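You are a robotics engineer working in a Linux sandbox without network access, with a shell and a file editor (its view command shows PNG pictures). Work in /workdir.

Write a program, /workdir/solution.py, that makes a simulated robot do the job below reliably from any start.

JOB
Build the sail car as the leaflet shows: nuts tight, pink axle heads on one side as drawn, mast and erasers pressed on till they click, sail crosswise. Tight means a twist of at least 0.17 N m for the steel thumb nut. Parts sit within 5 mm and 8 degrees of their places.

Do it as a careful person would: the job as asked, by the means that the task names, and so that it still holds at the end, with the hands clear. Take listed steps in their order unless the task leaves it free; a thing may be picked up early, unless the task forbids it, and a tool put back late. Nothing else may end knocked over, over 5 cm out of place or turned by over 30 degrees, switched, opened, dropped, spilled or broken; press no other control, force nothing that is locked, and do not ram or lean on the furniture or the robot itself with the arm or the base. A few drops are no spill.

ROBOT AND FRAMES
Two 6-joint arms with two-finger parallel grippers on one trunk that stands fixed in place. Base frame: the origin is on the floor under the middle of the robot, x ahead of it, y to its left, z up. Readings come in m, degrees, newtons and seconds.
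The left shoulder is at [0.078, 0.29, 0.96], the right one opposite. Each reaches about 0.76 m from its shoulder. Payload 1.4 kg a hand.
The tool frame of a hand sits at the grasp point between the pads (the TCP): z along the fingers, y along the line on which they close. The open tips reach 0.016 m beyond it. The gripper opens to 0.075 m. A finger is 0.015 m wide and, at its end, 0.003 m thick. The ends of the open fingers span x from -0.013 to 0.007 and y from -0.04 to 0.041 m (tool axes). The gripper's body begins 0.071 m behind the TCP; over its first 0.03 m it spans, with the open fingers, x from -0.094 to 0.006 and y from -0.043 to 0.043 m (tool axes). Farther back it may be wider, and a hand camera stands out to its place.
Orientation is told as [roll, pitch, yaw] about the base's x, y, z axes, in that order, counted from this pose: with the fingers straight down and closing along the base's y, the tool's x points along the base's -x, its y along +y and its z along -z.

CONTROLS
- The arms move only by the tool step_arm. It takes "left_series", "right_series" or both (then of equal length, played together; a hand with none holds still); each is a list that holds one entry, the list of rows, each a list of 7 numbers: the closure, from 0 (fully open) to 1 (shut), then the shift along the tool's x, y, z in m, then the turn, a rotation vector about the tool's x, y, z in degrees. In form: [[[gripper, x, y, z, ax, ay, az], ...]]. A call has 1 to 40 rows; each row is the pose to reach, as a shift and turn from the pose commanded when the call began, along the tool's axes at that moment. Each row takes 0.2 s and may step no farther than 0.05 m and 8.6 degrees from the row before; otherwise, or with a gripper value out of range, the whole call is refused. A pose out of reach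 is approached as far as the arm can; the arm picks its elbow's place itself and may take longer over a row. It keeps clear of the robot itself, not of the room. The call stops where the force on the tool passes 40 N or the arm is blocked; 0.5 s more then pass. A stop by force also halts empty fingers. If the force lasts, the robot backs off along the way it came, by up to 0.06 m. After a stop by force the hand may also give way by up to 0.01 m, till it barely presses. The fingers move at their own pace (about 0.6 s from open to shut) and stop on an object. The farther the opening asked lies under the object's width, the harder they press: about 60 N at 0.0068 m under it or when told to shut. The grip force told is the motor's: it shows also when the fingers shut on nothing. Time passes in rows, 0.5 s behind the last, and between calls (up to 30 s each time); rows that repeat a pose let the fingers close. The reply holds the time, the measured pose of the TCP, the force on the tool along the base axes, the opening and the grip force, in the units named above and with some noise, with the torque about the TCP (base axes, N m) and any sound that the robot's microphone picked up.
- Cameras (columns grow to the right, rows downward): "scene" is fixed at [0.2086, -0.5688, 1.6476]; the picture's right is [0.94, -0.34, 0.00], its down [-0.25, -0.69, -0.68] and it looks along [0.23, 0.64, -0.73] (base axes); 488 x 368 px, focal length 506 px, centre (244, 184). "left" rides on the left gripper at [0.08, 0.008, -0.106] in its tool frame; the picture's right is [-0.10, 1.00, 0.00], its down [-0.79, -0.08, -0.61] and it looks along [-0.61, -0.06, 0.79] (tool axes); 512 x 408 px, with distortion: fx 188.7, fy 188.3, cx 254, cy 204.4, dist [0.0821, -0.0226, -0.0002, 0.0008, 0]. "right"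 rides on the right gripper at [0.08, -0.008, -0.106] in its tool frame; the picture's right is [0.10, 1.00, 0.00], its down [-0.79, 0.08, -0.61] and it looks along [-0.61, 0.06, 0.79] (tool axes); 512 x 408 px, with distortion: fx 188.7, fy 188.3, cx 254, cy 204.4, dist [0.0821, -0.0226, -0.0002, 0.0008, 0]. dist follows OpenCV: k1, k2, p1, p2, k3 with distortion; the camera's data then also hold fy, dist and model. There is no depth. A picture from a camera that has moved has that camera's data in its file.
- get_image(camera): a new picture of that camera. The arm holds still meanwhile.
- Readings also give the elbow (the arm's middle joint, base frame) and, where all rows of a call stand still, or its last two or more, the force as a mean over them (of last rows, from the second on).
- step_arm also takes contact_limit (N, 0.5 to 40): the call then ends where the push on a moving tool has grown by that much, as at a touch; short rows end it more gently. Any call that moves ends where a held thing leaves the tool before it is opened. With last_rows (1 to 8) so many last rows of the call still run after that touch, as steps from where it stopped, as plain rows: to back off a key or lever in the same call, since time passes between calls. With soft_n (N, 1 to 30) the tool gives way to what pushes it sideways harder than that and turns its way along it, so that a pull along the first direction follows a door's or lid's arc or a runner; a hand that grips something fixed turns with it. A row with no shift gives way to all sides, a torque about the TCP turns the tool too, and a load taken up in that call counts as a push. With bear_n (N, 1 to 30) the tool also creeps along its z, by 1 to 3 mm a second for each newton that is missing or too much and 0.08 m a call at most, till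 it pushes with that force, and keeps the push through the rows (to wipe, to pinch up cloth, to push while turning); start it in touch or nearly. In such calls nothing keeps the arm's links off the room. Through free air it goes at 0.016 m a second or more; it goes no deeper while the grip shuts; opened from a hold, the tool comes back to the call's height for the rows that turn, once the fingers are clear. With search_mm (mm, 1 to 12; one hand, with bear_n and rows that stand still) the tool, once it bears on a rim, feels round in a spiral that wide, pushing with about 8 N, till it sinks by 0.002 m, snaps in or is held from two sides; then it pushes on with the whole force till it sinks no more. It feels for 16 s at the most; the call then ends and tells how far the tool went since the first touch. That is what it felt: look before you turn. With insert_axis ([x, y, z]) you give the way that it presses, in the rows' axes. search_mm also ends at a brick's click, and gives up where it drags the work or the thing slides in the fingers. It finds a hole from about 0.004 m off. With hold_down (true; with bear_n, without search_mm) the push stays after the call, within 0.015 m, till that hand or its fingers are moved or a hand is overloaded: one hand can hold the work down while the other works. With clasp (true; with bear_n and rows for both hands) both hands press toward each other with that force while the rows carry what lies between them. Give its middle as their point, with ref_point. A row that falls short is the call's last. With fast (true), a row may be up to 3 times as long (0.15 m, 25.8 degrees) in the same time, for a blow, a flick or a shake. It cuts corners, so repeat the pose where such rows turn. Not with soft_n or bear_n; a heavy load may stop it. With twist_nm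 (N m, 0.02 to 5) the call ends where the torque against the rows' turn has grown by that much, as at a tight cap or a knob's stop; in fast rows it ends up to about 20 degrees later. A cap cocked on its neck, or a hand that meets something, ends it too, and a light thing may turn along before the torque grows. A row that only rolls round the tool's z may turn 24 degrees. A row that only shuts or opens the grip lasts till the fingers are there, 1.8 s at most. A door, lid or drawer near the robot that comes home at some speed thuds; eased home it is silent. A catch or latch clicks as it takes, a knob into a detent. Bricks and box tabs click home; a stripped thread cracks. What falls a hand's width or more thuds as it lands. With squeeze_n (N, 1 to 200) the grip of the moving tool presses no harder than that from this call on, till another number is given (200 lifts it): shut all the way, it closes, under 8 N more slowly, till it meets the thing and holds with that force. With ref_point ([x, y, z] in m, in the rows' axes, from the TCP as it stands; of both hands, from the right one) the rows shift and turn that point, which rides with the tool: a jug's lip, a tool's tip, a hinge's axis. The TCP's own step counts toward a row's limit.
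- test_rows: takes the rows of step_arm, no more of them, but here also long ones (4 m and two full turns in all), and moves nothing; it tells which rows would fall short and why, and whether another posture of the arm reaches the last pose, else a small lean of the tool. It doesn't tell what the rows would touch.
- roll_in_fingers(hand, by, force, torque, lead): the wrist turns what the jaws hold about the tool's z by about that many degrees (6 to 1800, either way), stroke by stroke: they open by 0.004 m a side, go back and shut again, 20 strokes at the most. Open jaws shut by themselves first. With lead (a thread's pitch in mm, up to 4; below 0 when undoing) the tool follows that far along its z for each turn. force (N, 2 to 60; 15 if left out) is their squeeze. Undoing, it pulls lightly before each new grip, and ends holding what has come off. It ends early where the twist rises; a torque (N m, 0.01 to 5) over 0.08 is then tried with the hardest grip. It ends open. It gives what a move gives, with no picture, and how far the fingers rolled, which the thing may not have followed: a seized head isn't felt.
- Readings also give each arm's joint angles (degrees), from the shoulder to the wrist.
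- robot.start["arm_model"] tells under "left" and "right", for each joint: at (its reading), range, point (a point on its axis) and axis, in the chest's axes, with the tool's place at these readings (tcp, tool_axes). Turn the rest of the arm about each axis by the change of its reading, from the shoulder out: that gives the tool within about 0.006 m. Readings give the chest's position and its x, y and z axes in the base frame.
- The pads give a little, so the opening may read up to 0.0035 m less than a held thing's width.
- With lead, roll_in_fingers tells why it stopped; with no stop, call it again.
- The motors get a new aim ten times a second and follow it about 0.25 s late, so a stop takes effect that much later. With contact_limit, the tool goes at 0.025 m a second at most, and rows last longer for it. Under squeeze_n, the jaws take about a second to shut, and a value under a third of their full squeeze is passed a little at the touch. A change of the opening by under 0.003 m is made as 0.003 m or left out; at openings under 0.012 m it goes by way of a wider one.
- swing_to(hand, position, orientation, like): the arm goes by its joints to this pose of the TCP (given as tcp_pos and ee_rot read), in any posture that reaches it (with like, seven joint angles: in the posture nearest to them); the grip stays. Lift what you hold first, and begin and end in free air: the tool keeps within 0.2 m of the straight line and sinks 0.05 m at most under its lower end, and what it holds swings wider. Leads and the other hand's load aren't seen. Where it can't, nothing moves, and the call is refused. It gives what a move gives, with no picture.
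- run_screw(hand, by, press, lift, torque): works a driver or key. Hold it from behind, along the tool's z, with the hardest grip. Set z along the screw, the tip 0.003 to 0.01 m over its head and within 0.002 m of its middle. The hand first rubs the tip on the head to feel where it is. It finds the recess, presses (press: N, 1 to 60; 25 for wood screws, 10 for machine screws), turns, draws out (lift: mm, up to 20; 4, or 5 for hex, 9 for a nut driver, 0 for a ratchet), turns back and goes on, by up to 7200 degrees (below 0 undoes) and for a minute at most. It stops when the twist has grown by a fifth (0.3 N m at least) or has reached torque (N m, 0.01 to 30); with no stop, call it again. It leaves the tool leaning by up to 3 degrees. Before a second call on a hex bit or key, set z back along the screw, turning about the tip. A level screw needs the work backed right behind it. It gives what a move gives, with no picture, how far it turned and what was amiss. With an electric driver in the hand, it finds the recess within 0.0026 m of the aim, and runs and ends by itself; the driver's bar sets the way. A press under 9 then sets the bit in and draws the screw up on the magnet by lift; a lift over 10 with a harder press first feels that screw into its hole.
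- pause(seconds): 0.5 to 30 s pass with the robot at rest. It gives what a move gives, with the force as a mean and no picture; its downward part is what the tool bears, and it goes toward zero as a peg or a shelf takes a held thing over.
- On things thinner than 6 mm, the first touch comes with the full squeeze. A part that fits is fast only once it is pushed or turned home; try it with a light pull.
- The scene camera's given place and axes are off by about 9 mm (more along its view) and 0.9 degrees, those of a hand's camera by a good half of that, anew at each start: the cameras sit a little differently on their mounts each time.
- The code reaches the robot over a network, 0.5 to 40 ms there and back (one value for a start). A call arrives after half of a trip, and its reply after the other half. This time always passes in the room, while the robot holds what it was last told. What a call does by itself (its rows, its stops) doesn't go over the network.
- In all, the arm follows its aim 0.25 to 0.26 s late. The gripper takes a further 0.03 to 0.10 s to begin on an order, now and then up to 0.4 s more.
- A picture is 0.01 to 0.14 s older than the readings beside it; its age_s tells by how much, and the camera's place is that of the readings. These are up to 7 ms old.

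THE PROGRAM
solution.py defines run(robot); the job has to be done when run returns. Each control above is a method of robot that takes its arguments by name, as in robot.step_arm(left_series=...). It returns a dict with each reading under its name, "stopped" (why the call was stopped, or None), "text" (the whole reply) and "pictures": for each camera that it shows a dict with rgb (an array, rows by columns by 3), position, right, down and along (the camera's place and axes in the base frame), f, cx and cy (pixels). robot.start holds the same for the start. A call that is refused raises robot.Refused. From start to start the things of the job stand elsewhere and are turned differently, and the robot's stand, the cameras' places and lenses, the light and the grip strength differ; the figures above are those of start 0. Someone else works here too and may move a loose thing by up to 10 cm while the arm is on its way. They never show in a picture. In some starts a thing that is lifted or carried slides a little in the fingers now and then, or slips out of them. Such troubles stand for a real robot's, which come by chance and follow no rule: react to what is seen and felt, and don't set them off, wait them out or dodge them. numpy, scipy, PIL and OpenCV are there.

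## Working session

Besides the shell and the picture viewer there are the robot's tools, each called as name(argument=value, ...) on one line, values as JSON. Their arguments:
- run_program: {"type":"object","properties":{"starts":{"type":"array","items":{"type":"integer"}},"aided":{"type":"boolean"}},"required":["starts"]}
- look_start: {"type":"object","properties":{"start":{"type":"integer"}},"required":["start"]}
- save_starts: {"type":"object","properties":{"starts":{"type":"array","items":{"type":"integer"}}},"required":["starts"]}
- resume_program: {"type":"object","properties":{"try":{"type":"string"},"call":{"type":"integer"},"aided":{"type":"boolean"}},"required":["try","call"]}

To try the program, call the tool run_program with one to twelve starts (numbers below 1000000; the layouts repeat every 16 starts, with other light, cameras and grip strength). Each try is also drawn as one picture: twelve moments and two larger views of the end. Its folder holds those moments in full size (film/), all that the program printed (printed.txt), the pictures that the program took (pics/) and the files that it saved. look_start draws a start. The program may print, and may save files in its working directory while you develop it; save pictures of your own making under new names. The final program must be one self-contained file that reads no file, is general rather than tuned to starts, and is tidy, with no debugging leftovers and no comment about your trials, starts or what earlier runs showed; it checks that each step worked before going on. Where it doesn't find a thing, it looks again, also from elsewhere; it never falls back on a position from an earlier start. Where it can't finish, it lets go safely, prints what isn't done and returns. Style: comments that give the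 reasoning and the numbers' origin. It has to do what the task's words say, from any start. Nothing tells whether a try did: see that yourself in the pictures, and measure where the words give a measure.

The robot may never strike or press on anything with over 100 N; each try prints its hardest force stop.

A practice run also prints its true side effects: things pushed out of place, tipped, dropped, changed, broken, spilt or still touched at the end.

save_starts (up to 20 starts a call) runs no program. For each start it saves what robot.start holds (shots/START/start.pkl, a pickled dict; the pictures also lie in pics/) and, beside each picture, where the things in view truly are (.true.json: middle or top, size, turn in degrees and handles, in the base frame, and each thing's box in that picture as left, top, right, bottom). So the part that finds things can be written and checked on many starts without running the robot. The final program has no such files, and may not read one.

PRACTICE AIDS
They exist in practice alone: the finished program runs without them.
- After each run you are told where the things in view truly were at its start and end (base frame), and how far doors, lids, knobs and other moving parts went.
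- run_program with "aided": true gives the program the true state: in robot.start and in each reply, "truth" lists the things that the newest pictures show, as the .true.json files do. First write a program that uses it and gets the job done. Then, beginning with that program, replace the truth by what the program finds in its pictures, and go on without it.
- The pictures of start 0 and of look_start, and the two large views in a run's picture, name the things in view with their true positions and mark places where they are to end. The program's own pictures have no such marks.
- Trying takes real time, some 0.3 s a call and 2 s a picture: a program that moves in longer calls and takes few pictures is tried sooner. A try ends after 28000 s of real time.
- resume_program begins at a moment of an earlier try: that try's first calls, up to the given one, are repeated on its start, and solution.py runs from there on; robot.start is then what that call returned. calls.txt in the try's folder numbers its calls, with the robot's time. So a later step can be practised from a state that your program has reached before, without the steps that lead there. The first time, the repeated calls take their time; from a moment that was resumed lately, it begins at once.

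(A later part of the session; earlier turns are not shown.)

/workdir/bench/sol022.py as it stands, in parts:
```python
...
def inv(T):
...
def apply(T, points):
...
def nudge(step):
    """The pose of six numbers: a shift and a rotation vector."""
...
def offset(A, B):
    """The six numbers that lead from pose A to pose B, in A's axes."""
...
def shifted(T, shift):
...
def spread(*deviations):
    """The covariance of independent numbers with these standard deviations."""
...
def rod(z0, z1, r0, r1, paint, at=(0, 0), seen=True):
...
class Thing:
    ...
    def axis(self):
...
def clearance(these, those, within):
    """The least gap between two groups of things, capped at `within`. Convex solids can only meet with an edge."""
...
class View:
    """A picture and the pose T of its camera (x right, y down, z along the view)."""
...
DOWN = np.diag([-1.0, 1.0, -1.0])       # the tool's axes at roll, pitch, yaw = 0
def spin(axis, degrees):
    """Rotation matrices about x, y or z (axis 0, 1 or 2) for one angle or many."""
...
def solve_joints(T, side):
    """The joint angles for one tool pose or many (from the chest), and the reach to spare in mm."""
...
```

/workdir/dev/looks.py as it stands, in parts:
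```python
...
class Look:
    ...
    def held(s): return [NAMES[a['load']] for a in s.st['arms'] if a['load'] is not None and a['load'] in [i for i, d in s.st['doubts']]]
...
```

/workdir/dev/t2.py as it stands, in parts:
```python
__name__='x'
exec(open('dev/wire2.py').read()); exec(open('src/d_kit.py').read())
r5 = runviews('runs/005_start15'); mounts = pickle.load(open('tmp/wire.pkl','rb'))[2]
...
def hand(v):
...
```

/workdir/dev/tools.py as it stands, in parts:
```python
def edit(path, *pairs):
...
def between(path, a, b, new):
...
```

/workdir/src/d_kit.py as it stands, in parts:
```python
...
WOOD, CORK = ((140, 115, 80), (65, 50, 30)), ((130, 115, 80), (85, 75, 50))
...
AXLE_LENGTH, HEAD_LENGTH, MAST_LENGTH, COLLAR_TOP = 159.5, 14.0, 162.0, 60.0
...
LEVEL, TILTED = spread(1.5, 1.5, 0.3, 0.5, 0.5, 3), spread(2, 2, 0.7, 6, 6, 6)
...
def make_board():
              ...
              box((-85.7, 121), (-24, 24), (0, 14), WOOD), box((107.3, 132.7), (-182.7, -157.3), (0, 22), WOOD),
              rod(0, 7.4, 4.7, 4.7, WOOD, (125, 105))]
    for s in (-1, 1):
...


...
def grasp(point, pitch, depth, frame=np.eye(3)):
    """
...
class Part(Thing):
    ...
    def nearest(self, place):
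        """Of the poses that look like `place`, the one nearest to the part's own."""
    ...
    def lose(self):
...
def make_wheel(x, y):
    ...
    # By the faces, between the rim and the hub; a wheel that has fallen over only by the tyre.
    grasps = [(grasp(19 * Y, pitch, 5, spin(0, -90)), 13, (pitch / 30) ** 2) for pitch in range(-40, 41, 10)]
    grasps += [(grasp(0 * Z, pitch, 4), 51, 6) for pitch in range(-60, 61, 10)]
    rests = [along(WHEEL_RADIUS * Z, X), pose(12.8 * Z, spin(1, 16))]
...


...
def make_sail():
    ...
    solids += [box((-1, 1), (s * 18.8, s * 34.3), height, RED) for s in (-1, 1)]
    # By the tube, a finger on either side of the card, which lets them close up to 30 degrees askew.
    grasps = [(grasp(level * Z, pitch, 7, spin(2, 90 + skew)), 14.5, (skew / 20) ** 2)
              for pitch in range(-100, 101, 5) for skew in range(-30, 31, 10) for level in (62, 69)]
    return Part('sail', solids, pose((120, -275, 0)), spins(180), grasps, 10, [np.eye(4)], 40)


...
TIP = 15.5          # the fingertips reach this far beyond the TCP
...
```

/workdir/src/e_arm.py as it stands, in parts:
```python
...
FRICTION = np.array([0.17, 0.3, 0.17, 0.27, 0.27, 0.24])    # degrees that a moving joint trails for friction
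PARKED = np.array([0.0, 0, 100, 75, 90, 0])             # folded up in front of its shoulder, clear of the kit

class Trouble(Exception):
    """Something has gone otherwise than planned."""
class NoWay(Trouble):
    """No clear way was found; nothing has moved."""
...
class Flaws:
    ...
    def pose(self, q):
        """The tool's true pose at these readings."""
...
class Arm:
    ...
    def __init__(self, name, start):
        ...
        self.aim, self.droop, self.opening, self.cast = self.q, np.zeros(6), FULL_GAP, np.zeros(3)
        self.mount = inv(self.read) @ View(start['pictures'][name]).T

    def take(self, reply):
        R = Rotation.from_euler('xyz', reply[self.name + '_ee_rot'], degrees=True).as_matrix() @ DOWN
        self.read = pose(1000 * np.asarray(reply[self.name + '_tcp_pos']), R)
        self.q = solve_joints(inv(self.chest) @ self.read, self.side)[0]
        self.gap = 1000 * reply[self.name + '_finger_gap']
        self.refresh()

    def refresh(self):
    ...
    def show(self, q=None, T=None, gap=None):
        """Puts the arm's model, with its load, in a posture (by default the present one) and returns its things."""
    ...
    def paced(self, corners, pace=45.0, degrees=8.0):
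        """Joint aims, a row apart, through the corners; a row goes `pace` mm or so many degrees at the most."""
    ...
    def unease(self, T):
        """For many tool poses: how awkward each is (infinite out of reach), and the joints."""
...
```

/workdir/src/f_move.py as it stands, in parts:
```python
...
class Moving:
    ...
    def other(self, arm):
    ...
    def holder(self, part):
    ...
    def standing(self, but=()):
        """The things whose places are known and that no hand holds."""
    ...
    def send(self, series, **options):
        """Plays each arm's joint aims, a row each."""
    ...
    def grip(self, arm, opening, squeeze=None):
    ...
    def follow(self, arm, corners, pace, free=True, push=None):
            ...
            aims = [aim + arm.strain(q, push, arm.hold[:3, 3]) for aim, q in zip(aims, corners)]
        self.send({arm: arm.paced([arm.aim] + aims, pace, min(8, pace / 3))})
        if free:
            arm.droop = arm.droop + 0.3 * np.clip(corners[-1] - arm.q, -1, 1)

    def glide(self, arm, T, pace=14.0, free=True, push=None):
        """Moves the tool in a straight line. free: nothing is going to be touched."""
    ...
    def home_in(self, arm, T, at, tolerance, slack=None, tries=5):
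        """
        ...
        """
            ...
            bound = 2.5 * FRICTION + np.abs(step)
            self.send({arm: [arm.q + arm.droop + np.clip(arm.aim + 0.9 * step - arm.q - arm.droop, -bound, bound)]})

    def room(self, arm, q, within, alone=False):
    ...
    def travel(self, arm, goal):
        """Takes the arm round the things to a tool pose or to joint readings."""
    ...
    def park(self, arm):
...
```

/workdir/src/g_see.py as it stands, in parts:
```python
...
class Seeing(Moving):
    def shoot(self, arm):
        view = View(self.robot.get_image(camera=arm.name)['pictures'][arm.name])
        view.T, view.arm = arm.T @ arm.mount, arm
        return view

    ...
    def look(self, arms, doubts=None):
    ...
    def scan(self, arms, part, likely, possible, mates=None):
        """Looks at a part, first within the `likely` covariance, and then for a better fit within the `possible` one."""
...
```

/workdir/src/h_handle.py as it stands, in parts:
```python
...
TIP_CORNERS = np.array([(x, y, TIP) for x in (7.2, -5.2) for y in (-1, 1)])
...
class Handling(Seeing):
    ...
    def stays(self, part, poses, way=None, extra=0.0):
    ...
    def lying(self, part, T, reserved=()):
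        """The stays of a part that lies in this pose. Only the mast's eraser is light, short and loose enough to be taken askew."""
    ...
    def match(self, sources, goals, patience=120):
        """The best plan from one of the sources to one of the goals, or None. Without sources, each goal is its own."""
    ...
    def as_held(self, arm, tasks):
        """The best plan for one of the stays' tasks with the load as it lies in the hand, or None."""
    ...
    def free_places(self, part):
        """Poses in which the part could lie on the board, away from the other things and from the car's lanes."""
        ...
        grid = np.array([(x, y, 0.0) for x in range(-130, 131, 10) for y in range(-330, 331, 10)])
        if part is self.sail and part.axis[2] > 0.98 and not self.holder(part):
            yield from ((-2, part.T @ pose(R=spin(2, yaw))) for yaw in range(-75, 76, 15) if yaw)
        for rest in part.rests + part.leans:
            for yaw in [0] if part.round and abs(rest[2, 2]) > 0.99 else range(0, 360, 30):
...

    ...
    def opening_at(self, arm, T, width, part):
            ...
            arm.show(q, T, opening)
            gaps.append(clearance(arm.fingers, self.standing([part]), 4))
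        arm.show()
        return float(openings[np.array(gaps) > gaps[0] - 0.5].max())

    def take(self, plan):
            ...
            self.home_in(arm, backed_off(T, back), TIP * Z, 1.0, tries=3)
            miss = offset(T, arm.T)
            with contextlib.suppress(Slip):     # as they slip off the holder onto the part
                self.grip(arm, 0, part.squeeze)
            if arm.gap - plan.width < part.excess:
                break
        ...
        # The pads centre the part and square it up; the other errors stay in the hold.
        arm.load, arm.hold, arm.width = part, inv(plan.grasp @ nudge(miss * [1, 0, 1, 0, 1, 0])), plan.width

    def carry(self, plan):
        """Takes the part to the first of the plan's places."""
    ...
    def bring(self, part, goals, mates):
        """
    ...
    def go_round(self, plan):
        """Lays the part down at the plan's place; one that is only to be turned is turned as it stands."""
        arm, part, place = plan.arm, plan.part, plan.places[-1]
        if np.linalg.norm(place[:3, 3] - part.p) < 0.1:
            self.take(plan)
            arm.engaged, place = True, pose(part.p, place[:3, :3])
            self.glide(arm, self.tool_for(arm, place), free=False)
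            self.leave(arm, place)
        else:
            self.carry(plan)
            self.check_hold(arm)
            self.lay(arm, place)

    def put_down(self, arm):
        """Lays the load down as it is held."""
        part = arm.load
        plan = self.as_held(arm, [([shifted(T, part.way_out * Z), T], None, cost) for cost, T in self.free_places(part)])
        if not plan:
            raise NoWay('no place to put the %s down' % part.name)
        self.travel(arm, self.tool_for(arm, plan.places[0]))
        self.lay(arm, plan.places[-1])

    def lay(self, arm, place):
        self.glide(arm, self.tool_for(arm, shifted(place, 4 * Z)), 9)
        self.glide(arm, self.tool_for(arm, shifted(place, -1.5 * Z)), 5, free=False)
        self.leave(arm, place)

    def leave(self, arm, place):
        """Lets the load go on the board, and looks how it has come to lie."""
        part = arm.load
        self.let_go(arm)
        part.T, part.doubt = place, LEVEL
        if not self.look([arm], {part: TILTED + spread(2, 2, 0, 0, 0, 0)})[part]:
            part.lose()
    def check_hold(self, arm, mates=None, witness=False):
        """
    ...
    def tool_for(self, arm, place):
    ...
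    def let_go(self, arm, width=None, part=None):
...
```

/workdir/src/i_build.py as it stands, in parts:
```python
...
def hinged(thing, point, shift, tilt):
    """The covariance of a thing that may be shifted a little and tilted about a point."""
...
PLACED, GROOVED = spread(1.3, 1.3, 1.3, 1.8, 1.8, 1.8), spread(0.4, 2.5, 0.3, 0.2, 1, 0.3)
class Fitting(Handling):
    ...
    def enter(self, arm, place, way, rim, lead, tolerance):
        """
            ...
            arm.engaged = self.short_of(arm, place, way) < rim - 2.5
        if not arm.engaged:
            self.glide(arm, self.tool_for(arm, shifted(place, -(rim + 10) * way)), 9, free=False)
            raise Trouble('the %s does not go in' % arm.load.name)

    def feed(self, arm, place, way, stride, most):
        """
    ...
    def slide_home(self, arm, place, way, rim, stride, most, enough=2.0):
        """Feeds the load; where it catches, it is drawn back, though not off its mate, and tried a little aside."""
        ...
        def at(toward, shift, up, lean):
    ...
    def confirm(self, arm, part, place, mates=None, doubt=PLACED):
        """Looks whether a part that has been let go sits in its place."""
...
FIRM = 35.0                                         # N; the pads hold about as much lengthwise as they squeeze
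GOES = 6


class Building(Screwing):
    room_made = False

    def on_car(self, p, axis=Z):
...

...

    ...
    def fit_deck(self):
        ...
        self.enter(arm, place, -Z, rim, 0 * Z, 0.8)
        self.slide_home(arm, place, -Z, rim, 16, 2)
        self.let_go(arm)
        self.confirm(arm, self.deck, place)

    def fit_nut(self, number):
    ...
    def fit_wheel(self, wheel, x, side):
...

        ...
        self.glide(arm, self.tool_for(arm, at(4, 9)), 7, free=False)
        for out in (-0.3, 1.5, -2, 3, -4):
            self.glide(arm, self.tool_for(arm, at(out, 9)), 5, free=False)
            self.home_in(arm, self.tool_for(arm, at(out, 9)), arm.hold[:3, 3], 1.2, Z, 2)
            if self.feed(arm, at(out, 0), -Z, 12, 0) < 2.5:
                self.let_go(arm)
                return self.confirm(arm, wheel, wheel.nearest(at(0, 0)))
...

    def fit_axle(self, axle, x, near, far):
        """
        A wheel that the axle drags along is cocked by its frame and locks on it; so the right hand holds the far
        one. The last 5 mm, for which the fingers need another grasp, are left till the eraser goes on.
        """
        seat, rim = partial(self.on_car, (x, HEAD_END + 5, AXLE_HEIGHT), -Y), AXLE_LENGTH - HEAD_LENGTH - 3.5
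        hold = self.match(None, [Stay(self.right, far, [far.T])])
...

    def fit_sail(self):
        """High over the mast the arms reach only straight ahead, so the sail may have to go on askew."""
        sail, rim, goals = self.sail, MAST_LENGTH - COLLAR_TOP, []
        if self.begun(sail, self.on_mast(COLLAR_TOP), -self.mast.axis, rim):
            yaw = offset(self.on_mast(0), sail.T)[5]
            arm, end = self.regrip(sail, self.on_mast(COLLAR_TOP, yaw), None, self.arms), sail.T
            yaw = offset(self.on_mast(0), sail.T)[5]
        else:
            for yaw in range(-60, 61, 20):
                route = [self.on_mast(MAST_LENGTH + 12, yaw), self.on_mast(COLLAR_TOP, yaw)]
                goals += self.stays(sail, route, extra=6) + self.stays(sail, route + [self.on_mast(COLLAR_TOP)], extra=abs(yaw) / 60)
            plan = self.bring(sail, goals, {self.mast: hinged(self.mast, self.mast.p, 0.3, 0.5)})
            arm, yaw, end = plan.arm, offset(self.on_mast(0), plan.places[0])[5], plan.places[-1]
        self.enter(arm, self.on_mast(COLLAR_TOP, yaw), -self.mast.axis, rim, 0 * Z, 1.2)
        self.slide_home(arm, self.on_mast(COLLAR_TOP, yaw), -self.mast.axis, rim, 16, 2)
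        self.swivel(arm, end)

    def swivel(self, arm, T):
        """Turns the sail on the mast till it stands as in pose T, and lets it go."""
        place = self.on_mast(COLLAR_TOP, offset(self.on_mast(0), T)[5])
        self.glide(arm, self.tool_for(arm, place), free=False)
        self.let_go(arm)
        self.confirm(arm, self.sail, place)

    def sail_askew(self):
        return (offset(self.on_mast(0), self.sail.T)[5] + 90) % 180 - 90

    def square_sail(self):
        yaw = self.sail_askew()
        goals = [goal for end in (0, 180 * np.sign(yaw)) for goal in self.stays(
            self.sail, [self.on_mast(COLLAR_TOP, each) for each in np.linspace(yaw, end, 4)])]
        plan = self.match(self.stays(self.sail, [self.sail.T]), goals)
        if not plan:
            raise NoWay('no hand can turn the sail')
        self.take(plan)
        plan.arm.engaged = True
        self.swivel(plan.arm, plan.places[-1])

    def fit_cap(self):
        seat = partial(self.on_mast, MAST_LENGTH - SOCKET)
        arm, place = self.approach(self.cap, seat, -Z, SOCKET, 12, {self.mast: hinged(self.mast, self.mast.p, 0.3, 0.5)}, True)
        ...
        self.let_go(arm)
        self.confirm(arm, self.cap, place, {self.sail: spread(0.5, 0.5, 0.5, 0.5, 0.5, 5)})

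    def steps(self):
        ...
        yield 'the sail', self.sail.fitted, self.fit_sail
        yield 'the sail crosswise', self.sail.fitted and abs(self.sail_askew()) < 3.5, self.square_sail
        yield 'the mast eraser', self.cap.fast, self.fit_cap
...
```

```bash
cd /workdir && cat dev/tools.py && cat dev/full.py && sed -n 1,102p src/a_head.py | grep -n "^def \|^[A-Z]" && grep -n "class View" -A28 src/b_vision.py && cat start0/pics/000_left.json | head -50 | tr -d '\n ' 
```

```text
def edit(path, *pairs):
    s=open(path).read()
    for a,b in pairs:
        assert s.count(a)==1,(path,s.count(a),a)
        s=s.replace(a,b)
    open(path,'w').write(s)
def between(path, a, b, new):
    s=open(path).read(); i=s.index(a); j=s.index(b,i) if b else len(s)
    open(path,'w').write(s[:i]+new+s[j:])
# The whole job with checkpoints; JOBS may limit a start to the steps whose names hold one of the words.
def run(robot):
    robot = Rec(robot)
    try:
        if JOBS.get(my_start()) == 'probe': return probe(robot)
        c, extra = restore(Building, robot)
        words, attempt, steps = JOBS.get(my_start()), c.attempt, c.steps
        c.steps = lambda: [(name, done or bool(i and words and not any(w in name for w in words)), step) for i, (name, done, step) in enumerate(steps())]
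        def go(name, step, troubled, n):
            i = [s[0] for s in steps()].index(name)
            dbg('=== STEP', i, name, 'go', n)
            bad = attempt(name, step, troubled, n)
            tr(c, ['scene'], *[n for k, v in NAMES.items() if k in name for n in v])
            if not bad: checkpoint(c, '%d' % i, step=i)
            return bad
        c.attempt = go
        c.build()
        dbg('END')
    except Exception as e:
        dbg(traceback.format_exc()[-900:]); print('CRASHED', repr(e))
    finally:
        dump()
NAMES = {'deck': ['deck'], 'nut': ['nut'], 'room': ['orange'], 'wheel': ['wheel'], 'axle': ['axle', 'wheel'], 'hub': ['hub', 'axle'], 'the mast': ['mast', 'chassis'], 'sail': ['card']}
def _pt(self, o, arm, *a, **k): tr(self, [arm.name], arm.load.name.split()[0][:4], *['wheel'] * (arm.load.name == 'axle'), *['axle'] * ('hub' in arm.load.name), near=lambda p: abs(p[1]) < 170)
_wrap(Fitting, 'press', _pt); _wrap(Fitting, 'feed', _pt)
def probe(robot):
    """Where does the robot refuse to go near its body? Rows in toward the chest, with random tool orientations."""
    c, out, rng = Building(robot), [], np.random.default_rng(0)
    for arm in c.arms: c.anchor(arm)
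    for n in range(700):
        arm = c.arms[n % 2]
        while True:
            R = spin(2, rng.uniform(-120, 120)) @ spin(0, rng.normal() * 25) @ spin(1, -rng.uniform(-30, 80)) @ spin(2, rng.uniform(-110, 110)) @ DOWN
            y, z = arm.side * rng.uniform(-150, 400), rng.uniform(-215, -120)
            T = np.array([pose((x, y, z), R) for x in np.arange(450, 200, -10.0)])
            q, spare = solve_joints(T, arm.side)
            ok = (spare > 5) & (q > LOWEST - 5).all(1) & (q < HIGHEST + 5).all(1)
            if ok[:10].all(): break
        k = len(ok) if ok.all() else ok.argmin()
        aims = list(np.linspace(arm.aim, q[0], 9)[1:-1]) + list(q[:k])
        try: text = robot.test_rows(**{arm.name + '_series': [arm.rows(aims)]})['text']
        except robot.Refused as e: text = 'REFUSED ' + str(e)
        out.append((arm.side, np.array(aims), text))
    pickle.dump(out, open('probe.pkl', 'wb'))
CAR = ['deck', 'room', 'wheel', 'axle', 'hub']
TOP = ['deck', 'nut', 'mast', 'sail']
JOBS = {}
15:X, Y, Z = np.eye(3)
22:def unit(v):
27:def turn(vector):
32:def turn_of(R):
37:def pose(p=(0, 0, 0), R=None):
45:def inv(T):
49:def apply(T, points):
53:def nudge(step):
58:def offset(A, B):
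64:def shifted(T, shift):
68:def turned(T, vector, about):
74:def angle(a, b):
78:def swing(a, b):
86:def along(p, direction):
91:def rms(values):
95:def spread(*deviations):
100:def between(A, B, share):
228:class View:
229-    """A picture and the pose T of its camera (x right, y down, z along the view)."""
230-
231-    def __init__(self, picture):
232-        self.rgb = np.asarray(picture['rgb'], np.float32)[..., :3]
233-        self.size = np.array(self.rgb.shape[1::-1])
234-        self.f = np.array([picture['f'], picture.get('fy', picture['f'])], float)
235-        self.centre = np.array([picture['cx'], picture['cy']]) - 0.5     # pixel (0, 0) spans 0 to 1
236-        self.lens = np.r_[picture.get('dist', np.zeros(5)), np.zeros(5)][:5]
237-        u, _, v = np.linalg.svd(np.c_[picture['right'], picture['down'], picture['along']])
238-        self.T = pose(1000 * np.asarray(picture['position']), u @ v)
239-        self.light = cv2.GaussianBlur((self.rgb / 255) ** GAMMA, (0, 0), 0.7)
240-        self.known_slopes = {}
241-
242-    def slopes(self, blur):
243-        """Each pixel's colour steps to the right and downward, in the picture blurred by so many px."""
244-        if blur not in self.known_slopes:
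245-            tones = weigh(tone(cv2.GaussianBlur(self.rgb, (0, 0), blur)))
246-            self.known_slopes[blur] = np.dstack(np.gradient(tones, axis=(1, 0))).reshape(-1, 6) * np.float32(2.5 * blur)
247-        return self.known_slopes[blur]
248-
249-    def pixels(self, points):
250-        """Pixels of points given in the camera's frame; far outside the picture if they aren't in view."""
251-        xy = points[..., :2] / np.maximum(points[..., 2:], 1e-6)
252-        r2 = (xy * xy).sum(-1)
253-        outside, r2 = r2 > 3.2, np.minimum(r2, 3.2)
254-        k1, k2, p1, p2, k3 = self.lens
255-        x, y = xy[..., 0], xy[..., 1]
256-        gain = 1 + r2 * (k1 + r2 * (k2 + r2 * k3))
{"position":[0.2204,0.1518,1.0911],"right":[0.0983,0.9951,-0.0096],"down":[0.7872,-0.072,0.6125],"along":[0.6088,-0.0678,-0.7904],"f":188.7,"cx":254.0,"cy":204.4,"fy":188.3,"dist":[0.0821,-0.0226,-0.0002,0.0008,0],"model":"radial","age_s":0.025}
```

```bash
cd /workdir && cat dev/dbg.py | head -120 && cat dev/mock.py | head -90 && cat /tmp/mk2.sh
```

```text
def _overlay(view, things, wanted, z=2, hand=()):
    im = cv2.resize(view.rgb.astype(np.uint8), None, fx=z, fy=z, interpolation=cv2.INTER_CUBIC)
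    e = edges_of(view, things, wanted, 3)
    for p in view.project(e.points):
        q = np.rint((p+0.5)*z-0.5).astype(int); im[q[1], q[0]] = (255, 0, 0)
    return im
_N = [0]
_F = open('dbg.txt', 'w', buffering=1)
def dbg(*a): print('#%d t%.0f c%.0f' % (calls(), next(l[2]['time_s'] for l in LOG[::-1] if 'time_s' in l[2]), time.process_time()), *a, file=_F)
def calls(): return len(LOG) - 1 + BASE[0]
BASE = [0]
def r1(v): return np.round(np.asarray(v, float), 1) + 0
def _note(self, fit, views, marks, doubts, seen):
    _N[0] += 1; s = 'L%d' % _N[0]
    for arm, v in views.items():
        s += ' %s %.2f n%d x%s' % (arm.name[0], fit.share(marks, v), sum(len(e) for e in fit.sets if e.view is v), r1(fit.x[fit.block(v)]))
        if SAVE: cv2.imwrite('look%03d%s.jpg' % (_N[0], arm.name[0]), _overlay(v, fit.things, fit.wanted)[..., ::-1], [1, 90])
    for t in doubts: s += ' | %s %.2f/%.2f t%.2f n%d x%s p%s z%s%s' % (t.name, fit.share([t]), seen[t], self.tint(views.values(), fit.things, t), fit.weights([t]).sum(), r1(fit.x[fit.block(t)]), r1(t.p), np.round(t.axis, 2) + 0, _err(t))
    dbg(s)
SAVE = True
_TN = {'hub eraser': 'hub', 'mast eraser': 'orange', 'sail': 'card'}
def _err(t):
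    """Aided runs only: how far the estimate is from the nearest true thing of that name in the last two pictures."""
    ts = [u for l in LOG[-2:] if l[0] == 'get_image' for u in l[2].get('truth', []) if _TN.get(t.name, t.name) in u['name']]
    if not ts: return ''
    ds = [t.centre - (np.array(u['centre']) - np.r_[CENTRE[my_start() % 16], .751]) * 1000 for u in ts]
    return ' E%s' % np.round(min(ds, key=np.linalg.norm)).astype(int)
Seeing.note = _note
def _wrap(cls, name, after):
    f = getattr(cls, name)
    def g(self, *a, **k):
        o = f(self, *a, **k); after(self, o, *a, **k); return o
    setattr(cls, name, g)
_M = [0]
def _n2(self, part, score, level, share, merit, fresh): _M[0] = max(_M[0], merit)
Seeing.note2 = _n2
def _hunted(self, o, view, part):
    dbg('hunt', part.name, o, '%.2f' % _M[0], *((r1(part.centre), np.round(part.axis, 2), part.sure) if o else ())); _M[0] = 0
_wrap(Seeing, 'hunt', _hunted)
def _before(cls, name, before):
    f = getattr(cls, name)
    def g(self, *a, **k):
        before(self, *a, **k); return f(self, *a, **k)
    setattr(cls, name, g)
def _taking(self, o):
    dbg('TAKE', o.part.name, o.arm.name, 'cost %.1f' % o.cost, 'z src', np.round((o.part.T @ o.like @ o.grasp)[:3, 2], 2), 'dst', np.round((o.places[-1] @ o.grasp)[:3, 2], 2), 'at', r1(o.places[-1][:3, 3]), 'g', r1(o.grasp[:3, 3]), 'q', np.round(o.arm.flaws.joints(o.places[-1] @ o.grasp)))
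_before(Handling, 'take', _taking)
def _called(self, o, control, **k):
    extra = [l for l in said(o) if 'joints allow' not in l and not l.startswith(('truth', 'stops so far'))]
    if extra: dbg('   said', extra)
_wrap(Moving, 'call', _called)
_wrap(Fitting, 'short_of', lambda self, o, arm, place, way: dbg('  short %s %.1f' % (arm.name[0], o), r1(arm.load.p - place[:3, 3]), r1(turn_of(arm.load.T @ inv(place))), 'lag', r1(arm.aim - arm.q), 'gap %.1f' % arm.gap))
_wrap(Screwing, 'twist', lambda self, o, arm, nut: dbg('  twist %.2f' % o, 'lag', np.round(arm.aim - arm.q, 2), r1(apply(inv(arm.T), nut.p)), 'gap %.1f' % arm.gap))
_wrap(Screwing, 'sweep', lambda self, o, arm, opening, poses, **k: dbg('  sweep', opening, len(poses), r1(offset(poses[-1], arm.T)), 'gap %.1f' % arm.gap))
_wrap(Screwing, 'best_stroke', lambda self, o, nut: dbg('stroke', o[0].name, o[1], o[2][[0, -1]]))
_wrap(Fitting, 'press', lambda self, o, *a: dbg('pressed', a[0].load.fast))
def _ti(self, *a):
    Exception.__init__(self, *a); dbg('!!!', type(self).__name__, str(a[0])[:200], '<'.join(f.name for f in traceback.extract_stack()[-2:-8:-1]))
import traceback
Trouble.__init__ = _ti
_wrap(Moving, 'home_in', lambda self, o, arm, T, at, *a, **k: dbg('  home', r1(apply(arm.T, at) - apply(T, at)), r1(turn_of(arm.T @ inv(T)))))
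_wrap(Moving, 'grip', lambda self, o, arm, *a, **k: dbg('  grip', arm.name, *a, 'gap %.1f' % arm.gap))

CENTRE={0:(.498,.095),2:(.498,.095),3:(.498,.095),12:(.498,.095),1:(.498,.045),7:(.498,.045),9:(.498,.045),10:(.498,.045),4:(.498,-.005),11:(.498,-.005),5:(.448,.045),6:(.448,.095),13:(.448,.095),15:(.448,.095),8:(.448,-.005),14:(.448,.145)}
import re
def my_start():
    m = re.findall(r'start(\d+)', os.getcwd()); return int(m[-1]) if m else None
def tr(c, cameras, *names, near=None):
    """Aided runs only: logs the truth of the named things."""
    if not AIDED[0]: return
    seen = []
    for cam in cameras:
        for t in c.robot.get_image(camera=cam).get('truth', []):
            p = (np.array(t['centre']) - np.r_[CENTRE[my_start() % 16], .751]) * 1000
            s = '%s %s y%s t%s' % (t['name'].split()[-1], np.round(p).astype(int), t.get('yaw'), t.get('tilt'))
            if any(n in t['name'] for n in names) and s not in seen and (near is None or near(p)): seen.append(s)
    dbg('   TRUTH', ' | '.join(seen))
AIDED = [False]
_ARM = ('q', 'aim', 'droop', 'opening', 'mount', 'hold', 'width', 'engaged', 'cast')
_PART = ('T', 'known', 'sure', 'stored', 'doubt', 'fitted', 'fast')
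def checkpoint(c, name, **extra):
    st = dict(call=calls(), chassis=c.chassis.T, parts=[{k: getattr(p, k) for k in _PART} for p in c.parts], extra=extra, lanes=c.room_made,
              arms=[dict({k: getattr(a, k, None) for k in _ARM}, flaws=dict(a.flaws.__dict__), load=c.parts.index(a.load) if a.load else None) for a in c.arms],
              start=START[0])
    pickle.dump(st, open('cp_%s.pkl' % name, 'wb')); dbg('checkpoint', name)
START = [None]
def restore(cls, robot):
    """A fresh object, or, in a resumed try, the one of the checkpoint named in dev/resume.txt."""
    AIDED[0] = 'truth' in robot.start
    if robot.start['time_s'] < 0.5:
        START[0] = robot.start
        return cls(robot), None
    st = pickle.load(open('/workdir/' + [l for l in open('/workdir/dev/resume.txt').read().split() if 'start%d/' % my_start() in l][-1], 'rb'))
    now, robot.start = robot.start, st['start']; START[0] = st['start']; BASE[0] = st['call']
    c = cls(robot); c.chassis.T = st['chassis']; c.room_made = st.get('lanes', False)
    for p, d in zip(c.parts, st['parts']): p.__dict__.update(d)
    for a, d in zip(c.arms, st['arms']):
        a.flaws.__dict__.update(d.pop('flaws')); n = d.pop('load'); a.__dict__.update(d)
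        a.load = None if n is None else c.parts[n]; q = a.q; a.take(now)
        if np.abs(q - a.q).max() > 0.3: print('resume: joints differ', a.q - q)
    return c, st['extra']
def said(reply=None):
    return [l for l in (reply or LOG[-1][2])['text'].splitlines() if not l.startswith(('left_', 'right_', 'chest', 'time_s'))]
"""Kinematic dry run: perfect arm, no pictures."""
exec(open('/workdir/dev/lib.py').read())
class R:
    class Refused(Exception): pass
    def __init__(s, n): s.start = pickle.load(open(f'/workdir/shots/{n}/start.pkl', 'rb'))
def true_pose(n, t, part):
    c = board_of(n, t['centre'])
    if part.name == 'nut':
        if t['tilt'] < 5 or t['tilt'] > 175:
            return along(c, -Z if n == 13 and c[2] < 0 else Z)
        return pose(c, spin(1, -t['tilt']))
    yaw = CAPYAW[n]; d = np.array([np.cos(np.radians(yaw)), np.sin(np.radians(yaw)), 0])
    if n == 13: d = unit(d - 0.35 * Z)
    return along(c - 18.5 * d, d)
CAPYAW = [169, -24, 65, -29, 159, 3, 20, 162, 158, 156, -32, -7, 90, 14, 121, 73]
class Mock(Building):
    t = 0
    def send(s, series, **o):
        s.t += 0.5 + 0.2 * max(map(len, series.values()))
        for arm, aims in series.items():
            arm.aim = arm.q = aims[-1]
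            arm.gap = max(arm.opening, s.width) if arm.opening < s.width else arm.opening
            arm.refresh()
    width = 0
    def look(s, arms, doubts=None): return {k: True for k in list(arms) + list(doubts or {})}
    def scan(s, arms, part, *a): return {part: 1}
    def survey(s): pass
    def seek(s, part): pass
    def press(s, arm, place, way, backing=None):
        if VERBOSE: print('    press mm/N', arm.give(arm.q, way, arm.load.p).round(1), backing is not None and s.left.give(s.left.q, way, s.left.load.p).round(1), 'N', s.strongest(arm, way).round(1), backing is not None and s.strongest(s.left, -way).round(1))
        arm.load.fast = True
    def lean(s, pushes):
        for arm, rows in pushes.items(): s.glide(arm, s.tool_for(arm, shifted(rows[-1][0], -4 * Z * (rows[-1][1][2] == -3))))
    def tighten(s, *a): return 0.4
    def best_stroke(s, nut):
        o = super().best_stroke(nut); s.width = 23.6; VERBOSE and print('    stroke', o[0].name, o[1], o[2][0] - o[2][-1]); return o
    def take(s, plan):
        s.width = plan.width
        p = plan.part
        if VERBOSE: print('    %s %s cost %.1f src z%s dst z%s at %s q%s' % (p.name, plan.arm.name, plan.cost, np.round((p.T @ plan.like @ plan.grasp)[:3, 2], 2), np.round((plan.places[-1] @ plan.grasp)[:3, 2], 2), np.round(plan.places[-1][:3, 3]), np.round(plan.arm.flaws.joints(plan.places[-1] @ plan.grasp))), 'g', np.round(plan.grasp[:3, 3]))
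        super().take(plan)
def mock(n):
    seed, n = n // 16 * (n + 1), n % 16; c = Mock(R(n))
    for a in c.arms:
        a.flaws.chest = inv(pose(np.r_[CENTRE[n], .751] * 1000)) @ a.chest; a.q = a.aim = PARKED
        if seed: a.flaws.x[:12] = FL[(2 * seed + (a.side > 0)) % len(FL)]
        a.refresh()
    for part, t in zip(c.nuts + [c.cap], truth(n, 'nut') + truth(n, 'orange')):
        part.T = true_pose(n, t, part); part.known = part.sure = True
    return c
VERBOSE = True
FL = pickle.load(open('/workdir/dev/flaws.pkl', 'rb'))
if __name__ == '__main__':
    only = sys.argv[2].split(',') if len(sys.argv) > 2 else None
    for n in eval(sys.argv[1]):
        c = mock(n); print('LAYOUT', n, n % 16, CENTRE[n % 16])
        for name, done, step in c.steps():
            if done: continue
            t0, s0 = time.process_time(), c.t
            VERBOSE = not only or any(w in name for w in only)
            try: step()
            except Trouble as t:
                print('  FAIL', name, t)
                for a in c.arms: a.load = None; a.q = a.aim = PARKED; a.refresh()
            if VERBOSE: print('  %s cpu %.1f sim %.0f' % (name, time.process_time() - t0, c.t - s0))
        print('total cpu %.0f sim %.0f' % (time.process_time(), c.t))
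cd /workdir
(timeout 560 python dev/mock.py "range(16,24)" $1 > /tmp/m1.txt 2>&1 &  timeout 560 python dev/mock.py "range(24,32)" $1 > /tmp/m2.txt 2>&1; wait)
cat /tmp/m1.txt /tmp/m2.txt | python -c "
import sys,re
for l in sys.stdin:
    if l.startswith('LAYOUT'): print('\n'+' '.join(l.split()[1:3]),end=': ')
    elif 'FAIL' in l or 'Error' in l: print(l.strip(),end=' | ')
    elif ' cost ' in l: print(re.sub(r' src.*','',l.strip()).replace(' cost','').replace('left','L').replace('right','R').replace(' eraser',''),end=' | ')
    elif 'mm/N' in l: print('N'+l.split(' N')[1].rstrip().replace(' False',''),end=' | ')
print()"
```

```bash
cd /workdir && cp -r src bench/src022b && cat > /tmp/ed1.py <<'EOF'
exec(open('/workdir/dev/tools.py').read())
edit('src/e_arm.py',
("""        self.mount = inv(self.read) @ View(start['pictures'][name]).T

    def take(self, reply):
        R = Rotation.from_euler('xyz', reply[self.name + '_ee_rot'], degrees=True).as_matrix() @ DOWN
        self.read = pose(1000 * np.asarray(reply[self.name + '_tcp_pos']), R)
        self.q = solve_joints(inv(self.chest) @ self.read, self.side)[0]
        self.gap = 1000 * reply[self.name + '_finger_gap']
        self.refresh()
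""",
"""        self.mount = self.given_mount = inv(self.read) @ View(start['pictures'][name]).T

    def take(self, reply):
        R = Rotation.from_euler('xyz', reply[self.name + '_ee_rot'], degrees=True).as_matrix() @ DOWN
        self.gap = 1000 * reply[self.name + '_finger_gap']
        self.reads(pose(1000 * np.asarray(reply[self.name + '_tcp_pos']), R))

    def reads(self, T):
        self.read, self.q = T, solve_joints(inv(self.chest) @ T, self.side)[0]
        self.refresh()
"""),
("""PARKED = np.array([0.0, 0, 100, 75, 90, 0]) """, """STILL = 2                                               # rows of rest, as the joints creep on for 0.4 s after a call
PARKED = np.array([0.0, 0, 100, 75, 90, 0]) """))
edit('src/f_move.py',
("""        self.send({arm: arm.paced([arm.aim] + aims, pace, min(8, pace / 3))})
""", """        self.send({arm: arm.paced([arm.aim] + aims, pace, min(8, pace / 3)) + aims[-1:] * STILL})
"""),
("""            self.send({arm: [arm.q + arm.droop + np.clip(arm.aim + 0.9 * step - arm.q - arm.droop, -bound, bound)]})
""", """            aim = arm.q + arm.droop + np.clip(arm.aim + 0.9 * step - arm.q - arm.droop, -bound, bound)
            self.send({arm: [aim] * (1 + STILL)})
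"""))
edit('src/g_see.py',
("""        view.T, view.arm = arm.T @ arm.mount, arm
""", """        arm.reads(view.T @ inv(arm.given_mount))
        view.T, view.arm = arm.T @ arm.mount, arm
"""))
edit('src/d_kit.py',
("""              rod(0, 7.4, 4.7, 4.7, WOOD, (125, 105))]""", """              rod(0, 7.4, 4.7, 4.7, WOOD, (125, 105)), rod(0, 19, 4.5, 4.5, WOOD, (120, -275))]"""),
("""    grasps = [(grasp(19 * Y, pitch, 5, spin(0, -90)), 13, (pitch / 30) ** 2) for pitch in range(-40, 41, 10)]
""", """    grasps = [(grasp(radius * Y, pitch, depth, spin(0, -90)), 13, (pitch / 30) ** 2 + 2 * (5 - depth))
              for pitch in range(-40, 41, 10) for radius, depth in ((19, 5), (22, 4))]
"""),
("""    # By the tube, a finger on either side of the card, which lets them close up to 30 degrees askew.
    grasps = [(grasp(level * Z, pitch, 7, spin(2, 90 + skew)), 14.5, (skew / 20) ** 2)
              for pitch in range(-100, 101, 5) for skew in range(-30, 31, 10) for level in (62, 69)]
""", """    # By the tube, a finger on either side of the card, which lets them close up to 20 degrees askew.
    grasps = [(grasp(level * Z, pitch, 7, spin(2, 90 + skew)), 14.5, (skew / 10) ** 2)
              for pitch in range(-100, 101, 5) for skew in range(-20, 21, 10) for level in (62, 69)]
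"""))
edit('src/h_handle.py',
("""        if part is self.sail and part.axis[2] > 0.98 and not self.holder(part):
            yield from ((-2, part.T @ pose(R=spin(2, yaw))) for yaw in range(-75, 76, 15) if yaw)
""", ""),
("""            gaps.append(clearance(arm.fingers, self.standing([part]), 4))
        arm.show()
        return float(openings[np.array(gaps) > gaps[0] - 0.5].max())
""", """            gaps.append([clearance(arm.fingers, [thing], 4) for thing in self.standing([part])])
        arm.show()
        return float(openings[(np.array(gaps) - gaps[0] > -0.5).all(1)].max())
"""),
("""            miss = offset(T, arm.T)
            with contextlib.suppress(Slip):     # as they slip off the holder onto the part
                self.grip(arm, 0, part.squeeze)
""", """            with contextlib.suppress(Slip):     # as they slip off the holder onto the part
                self.grip(arm, 0, part.squeeze)
"""),
("""        arm.load, arm.hold, arm.width = part, inv(plan.grasp @ nudge(miss * [1, 0, 1, 0, 1, 0])), plan.width
""", """        arm.load, arm.hold, arm.width = part, inv(plan.grasp @ nudge(offset(T, arm.T) * [1, 0, 1, 0, 1, 0])), plan.width
"""),
("""        \"\"\"Lays the part down at the plan's place; one that is only to be turned is turned as it stands.\"\"\"
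        arm, part, place = plan.arm, plan.part, plan.places[-1]
        if np.linalg.norm(place[:3, 3] - part.p) < 0.1:
            self.take(plan)
            arm.engaged, place = True, pose(part.p, place[:3, :3])
            self.glide(arm, self.tool_for(arm, place), free=False)
            self.leave(arm, place)
        else:
            self.carry(plan)
            self.check_hold(arm)
            self.lay(arm, place)

    def put_down(self, arm):
        \"\"\"Lays the load down as it is held.\"\"\"
        part = arm.load
        plan = self.as_held(arm, [([shifted(T, part.way_out * Z), T], None, cost) for cost, T in self.free_places(part)])
        if not plan:
            raise NoWay('no place to put the %s down' % part.name)
        self.travel(arm, self.tool_for(arm, plan.places[0]))
        self.lay(arm, plan.places[-1])

    def lay(self, arm, place):
        self.glide(arm, self.tool_for(arm, shifted(place, 4 * Z)), 9)
        self.glide(arm, self.tool_for(arm, shifted(place, -1.5 * Z)), 5, free=False)
        self.leave(arm, place)

    def leave(self, arm, place):
        \"\"\"Lets the load go on the board, and looks how it has come to lie.\"\"\"
        part = arm.load
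        self.let_go(arm)
        part.T, part.doubt = place, LEVEL
""", """        \"\"\"Lays the part down at the plan's place.\"\"\"
        self.carry(plan)
        self.check_hold(plan.arm)
        self.lay(plan.arm, plan.places[-1])

    def put_down(self, arm):
        \"\"\"Lays the load down as it is held. If the fingers stand out below it, it is let go that much higher.\"\"\"
        part = arm.load
        places = list(self.free_places(part))
        for short in (0, 3, 7, 15):
            plan = self.as_held(arm, [([shifted(T, (part.way_out + short) * Z), shifted(T, short * Z)], None, cost)
                                      for cost, T in places])
            if plan:
                self.travel(arm, self.tool_for(arm, plan.places[0]))
                return self.lay(arm, shifted(plan.places[-1], -short * Z), short)
        raise NoWay('no place to put the %s down' % part.name)

    def lay(self, arm, place, short=0):
        \"\"\"Sets the load on the board, or so many mm short of it, and looks how it has come to lie.\"\"\"
        part = arm.load
        self.glide(arm, self.tool_for(arm, shifted(place, (short + 4) * Z)), 9)
        self.glide(arm, self.tool_for(arm, shifted(place, (short - 1.5) * Z)), 5, free=False)
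        self.let_go(arm)
        part.T, part.doubt = place, LEVEL
"""))
edit('src/i_build.py',
("""        self.slide_home(arm, place, -Z, rim, 16, 2)
        self.let_go(arm)
        self.confirm(arm, self.deck, place)
""", """        self.slide_home(arm, place, -Z, rim, 16, 2, 5)      # if a fingertip lands first, it slides down the rest
        self.let_go(arm)
        self.confirm(arm, self.deck, place)
"""),
("""        for out in (-0.3, 1.5, -2, 3, -4):
""", """        # On its frame the wheel stops 5.8 mm short. A stop nearly as high passes once there has been no lower one.
        for out, enough in ((-0.3, 2.5), (1.5, 3), (-2, 3.5), (0, 4.5), (3, 4.5), (-4, 4.5)):
"""),
("""            if self.feed(arm, at(out, 0), -Z, 12, 0) < 2.5:
""", """            if self.feed(arm, at(out, 0), -Z, 12, 0) < enough:
"""),
("""        A wheel that the axle drags along is cocked by its frame and locks on it; so the right hand holds the far
        one. The last 5 mm, for which the fingers need another grasp, are left till the eraser goes on.
""", """        A wheel that the axle drags along is cocked by its frame and locks on it; so the right hand holds the far
        one, loosely enough for the axle's point to roll it into line. The last 5 mm, for which the fingers need
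        another grasp, are left till the eraser goes on.
"""),
("""        if not arm.engaged:
            self.check_hold(arm, {near:""", """        self.grip(self.right, self.right.gap + 3.2)
        if not arm.engaged:
            self.check_hold(arm, {near:"""),
("""    room_made = False
""", """    room_made = sail_squared = False
"""),
("""self.sail.fitted and abs(self.sail_askew()) < 3.5, self.square_sail""", """self.sail_squared and abs(self.sail_askew()) < 5, self.square_sail"""),
("""{self.sail: spread(0.5, 0.5, 0.5, 0.5, 0.5, 5)}""", """{self.sail: SWUNG}"""),
("""GOES = 6
""", """SWUNG = spread(0.7, 0.7, 0.7, 0.7, 0.7, 6)           # the sail turns freely on its peg and on the mast
GOES = 6
"""))
between('src/i_build.py', "    def fit_sail(self):", "    def fit_cap(self):", '''    def fit_sail(self):
        """High over the mast the arms reach only straight ahead, so the sail may have to go on askew."""
        sail, rim, self.sail_squared = self.sail, MAST_LENGTH - COLLAR_TOP, False
        if self.begun(sail, self.on_mast(COLLAR_TOP), -self.mast.axis, rim):
            arm = self.regrip(sail, self.on_mast(COLLAR_TOP, self.sail_askew()), None, self.arms)
            place = sail.nearest(self.on_mast(COLLAR_TOP, self.sail_askew()))
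        else:
            goals = [goal for yaw in (0, -20, 20, -35, 35, -50, 50) for goal in self.stays(
                sail, [self.on_mast(MAST_LENGTH + 12, yaw), self.on_mast(COLLAR_TOP, yaw)], extra=abs(yaw) / 60)]
            if not self.holder(sail) and sail.axis[2] > 0.98:
                self.offer_sail(goals)
            plan = self.bring(sail, goals, {self.mast: hinged(self.mast, self.mast.p, 0.3, 0.5)})
            arm, place = plan.arm, self.on_mast(COLLAR_TOP, offset(self.on_mast(0), plan.places[0])[5])
        self.enter(arm, place, -self.mast.axis, rim, 0 * Z, 1.2)
        self.slide_home(arm, place, -self.mast.axis, rim, 16, 2)
        self.let_go(arm)
        self.confirm(arm, sail, place, doubt=PLACED + SWUNG)

    def offer_sail(self, goals):
        """Turns the sail where it stands, if a hand can then take it much better."""
        best = np.inf, 0, None
        for yaw in (0, -30, 30, -50, 50):
            T, effort = self.sail.T @ pose(R=spin(2, yaw)), 4 * bool(yaw)
            plan = best[0] > effort and self.match(self.lying(self.sail, T), goals)
            if plan and plan.cost + effort < best[0] and (not yaw or self.at_card(T)):
                best = plan.cost + effort, yaw, T
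        if best[1]:
            self.turn_sail(best[2])

    def at_card(self, T):
        """An arm, its tool's pose with the fingertips at the card of a sail in pose T, and the way they come; or None."""
        best = np.inf, None
        for arm, like, pitch in itertools.product(self.arms, self.sail.likes, range(40, 81, 10)):
            R, way = (T @ like)[:3, :3] @ spin(1, -pitch) @ DOWN, (T @ like)[:3, 0]
            tool = pose(apply(T, 50 * Z) - 1.5 * way - R @ TIP_CORNERS[-1], R)
            tools = np.array([tool, shifted(tool, -60 * way)])
            costs, postures = arm.unease(tools)
            if costs.max() < best[0]:
                things = self.standing([self.sail]) + self.other(arm).show(PARKED)
                gap = min(clearance(arm.show(q, each, 66), things, 25) for q, each in zip(postures, tools))
                if gap > 10 and costs.max() + (25 - gap) / 5 < best[0]:
                    best = costs.max() + (25 - gap) / 5, (arm, tool, way)
        for arm in self.arms:
            arm.show()
        return best[1]

    def turn_sail(self, T):
        """
        Both fingertips come up to the card, one on each side of the tube, and so turn it square to the hand.
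        Close together they catch it up to 60 degrees askew; then they spread, and stop 0.6 mm short of it.
        """
        sail, found = self.sail, self.at_card(T)
        if not found:
            raise NoWay('no hand can turn the sail')
        arm, tool, way = found
        self.park(self.other(arm))
        arm.opening, sail.stored = 28, False
        self.travel(arm, shifted(tool, -60 * way))
        self.look([arm], {sail: SWUNG})
        drift = (sail.at(50) - apply(T, 50 * Z)) * [1, 1, 0]
        tool = shifted(tool, drift)
        self.glide(arm, shifted(tool, -12 * way), 7)
        self.grip(arm, 66)
        self.glide(arm, shifted(tool, -way), 4)
        self.home_in(arm, tool, TIP * Z, 0.8, Z, 3)
        self.glide(arm, shifted(tool, -60 * way), 9)
        sail.T = shifted(T, drift)
        if not self.scan([arm], sail, SWUNG, 9 * SWUNG)[sail]:
            sail.lose()
            raise Trouble('the sail has not stayed in its place')

    def sail_askew(self):
        return (offset(self.on_mast(0), self.sail.T)[5] + 90) % 180 - 90

    def square_sail(self):
        yaw = self.sail_askew()
        rest = np.sign(yaw) * 35 * (abs(yaw) > 58)
        self.turn_sail(self.on_mast(COLLAR_TOP, rest))
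        self.sail_squared = not rest

''')
EOF
python /tmp/ed1.py && grep -n "leave(" src/*.py; ./mk.sh dev/full.py; cat dev/lib.py; bash /tmp/mk2.sh sail,wheel
```

```text
import glob, pickle, sys, time
for _f in sorted(glob.glob('/workdir/src/[a-i]_*.py')): exec(compile(open(_f).read(), _f, 'exec'))
np.set_printoptions(precision=2, suppress=True, linewidth=170)
CENTRE={0:(.498,.095),2:(.498,.095),3:(.498,.095),12:(.498,.095),1:(.498,.045),7:(.498,.045),9:(.498,.045),10:(.498,.045),4:(.498,-.005),11:(.498,-.005),5:(.448,.045),6:(.448,.095),13:(.448,.095),15:(.448,.095),8:(.448,-.005),14:(.448,.145)}
import json
def truth(s, name):
    out=[]
    for cam in ('scene','left','right'):
        for t in json.load(open(f'/workdir/shots/{s%16}/pics/000_{cam}.true.json'))['things']:
            if name in t['name'] and not any(np.allclose(t['centre'],o['centre'],atol=0.002) for o in out): out.append(t)
    return out
def board_of(s, p): return (np.array(p)-np.r_[CENTRE[s%16],.751])*1000
def runviews(run):
    log=pickle.load(open(f'{run}/log.pkl','rb'))
    ps=[o['pictures'][k['camera']] for n,k,o in log if n=='get_image'][-4:]
    out=[]
    for p,(n,T,A) in zip(ps,pickle.load(open(f'{run}/views.pkl','rb'))):
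        v=View(p); v.T=T; out.append((n,v,A))
    return out
def load_cp(path, cls=None):
    st = pickle.load(open('/workdir/' + path, 'rb'))
    class R:
        class Refused(Exception): pass
        start = st['start']
    c = (cls or Building)(R()); c.chassis.T = st['chassis']
    for p, d in zip(c.parts, st['parts']): p.__dict__.update(d); p.fitted = bool(p.fitted)
    for a, d in zip(c.arms, st['arms']):
        a.flaws.__dict__.update(d.pop('flaws')); n = d.pop('load'); a.__dict__.update(d)
        a.load = None if n is None else c.parts[n]; a.refresh()
    return c

16 0: wheel L 0.0 | wheel L 0.0 | wheel L 0.8 | wheel R 0.1 | sail R 3.1 | 
17 1: wheel L 0.4 | wheel L 0.0 | wheel R 1.2 | wheel R 0.1 | sail R 3.0 | 
18 2: wheel L 0.0 | wheel L 0.0 | wheel L 0.8 | wheel R 0.1 | sail R 3.1 | 
19 3: wheel L 0.0 | wheel L 0.0 | wheel L 0.8 | wheel R 0.2 | sail R 3.1 | 
20 4: wheel L 0.4 | wheel L 0.1 | wheel R 0.5 | wheel R 0.1 | sail R 2.4 | 
21 5: wheel L 0.0 | wheel L 0.0 | wheel R 0.6 | wheel R 0.1 | sail R 4.3 | 
22 6: wheel L 0.0 | wheel L 0.0 | wheel L 0.2 | wheel R 0.1 | sail R 5.9 | 
23 7: wheel L 0.4 | wheel L 0.0 | wheel R 1.2 | wheel R 0.1 | sail R 3.0 | 
24 8: wheel L 0.1 | wheel L 0.0 | wheel R 0.1 | wheel R 0.0 | sail R 5.0 | 
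25 9: wheel L 0.4 | wheel L 0.0 | wheel R 1.2 | wheel R 0.1 | sail R 3.1 | 
26 10: wheel L 0.4 | wheel L 0.0 | wheel R 1.1 | wheel R 0.1 | sail R 3.1 | 
27 11: wheel L 0.4 | wheel L 0.1 | wheel R 0.5 | wheel R 0.1 | sail R 2.4 | 
28 12: wheel L 0.0 | wheel L 0.0 | wheel L 0.8 | wheel R 0.1 | sail R 3.2 | 
29 13: wheel L 0.0 | wheel L 0.0 | wheel L 0.2 | wheel R 0.1 | sail R 5.9 | 
30 14: wheel L 0.0 | wheel L 0.0 | wheel L 0.2 | wheel L 0.4 | sail L 5.5 | 
31 15: wheel L 0.0 | wheel L 0.0 | wheel L 0.3 | wheel R 0.1 | sail R 5.9 | 
```

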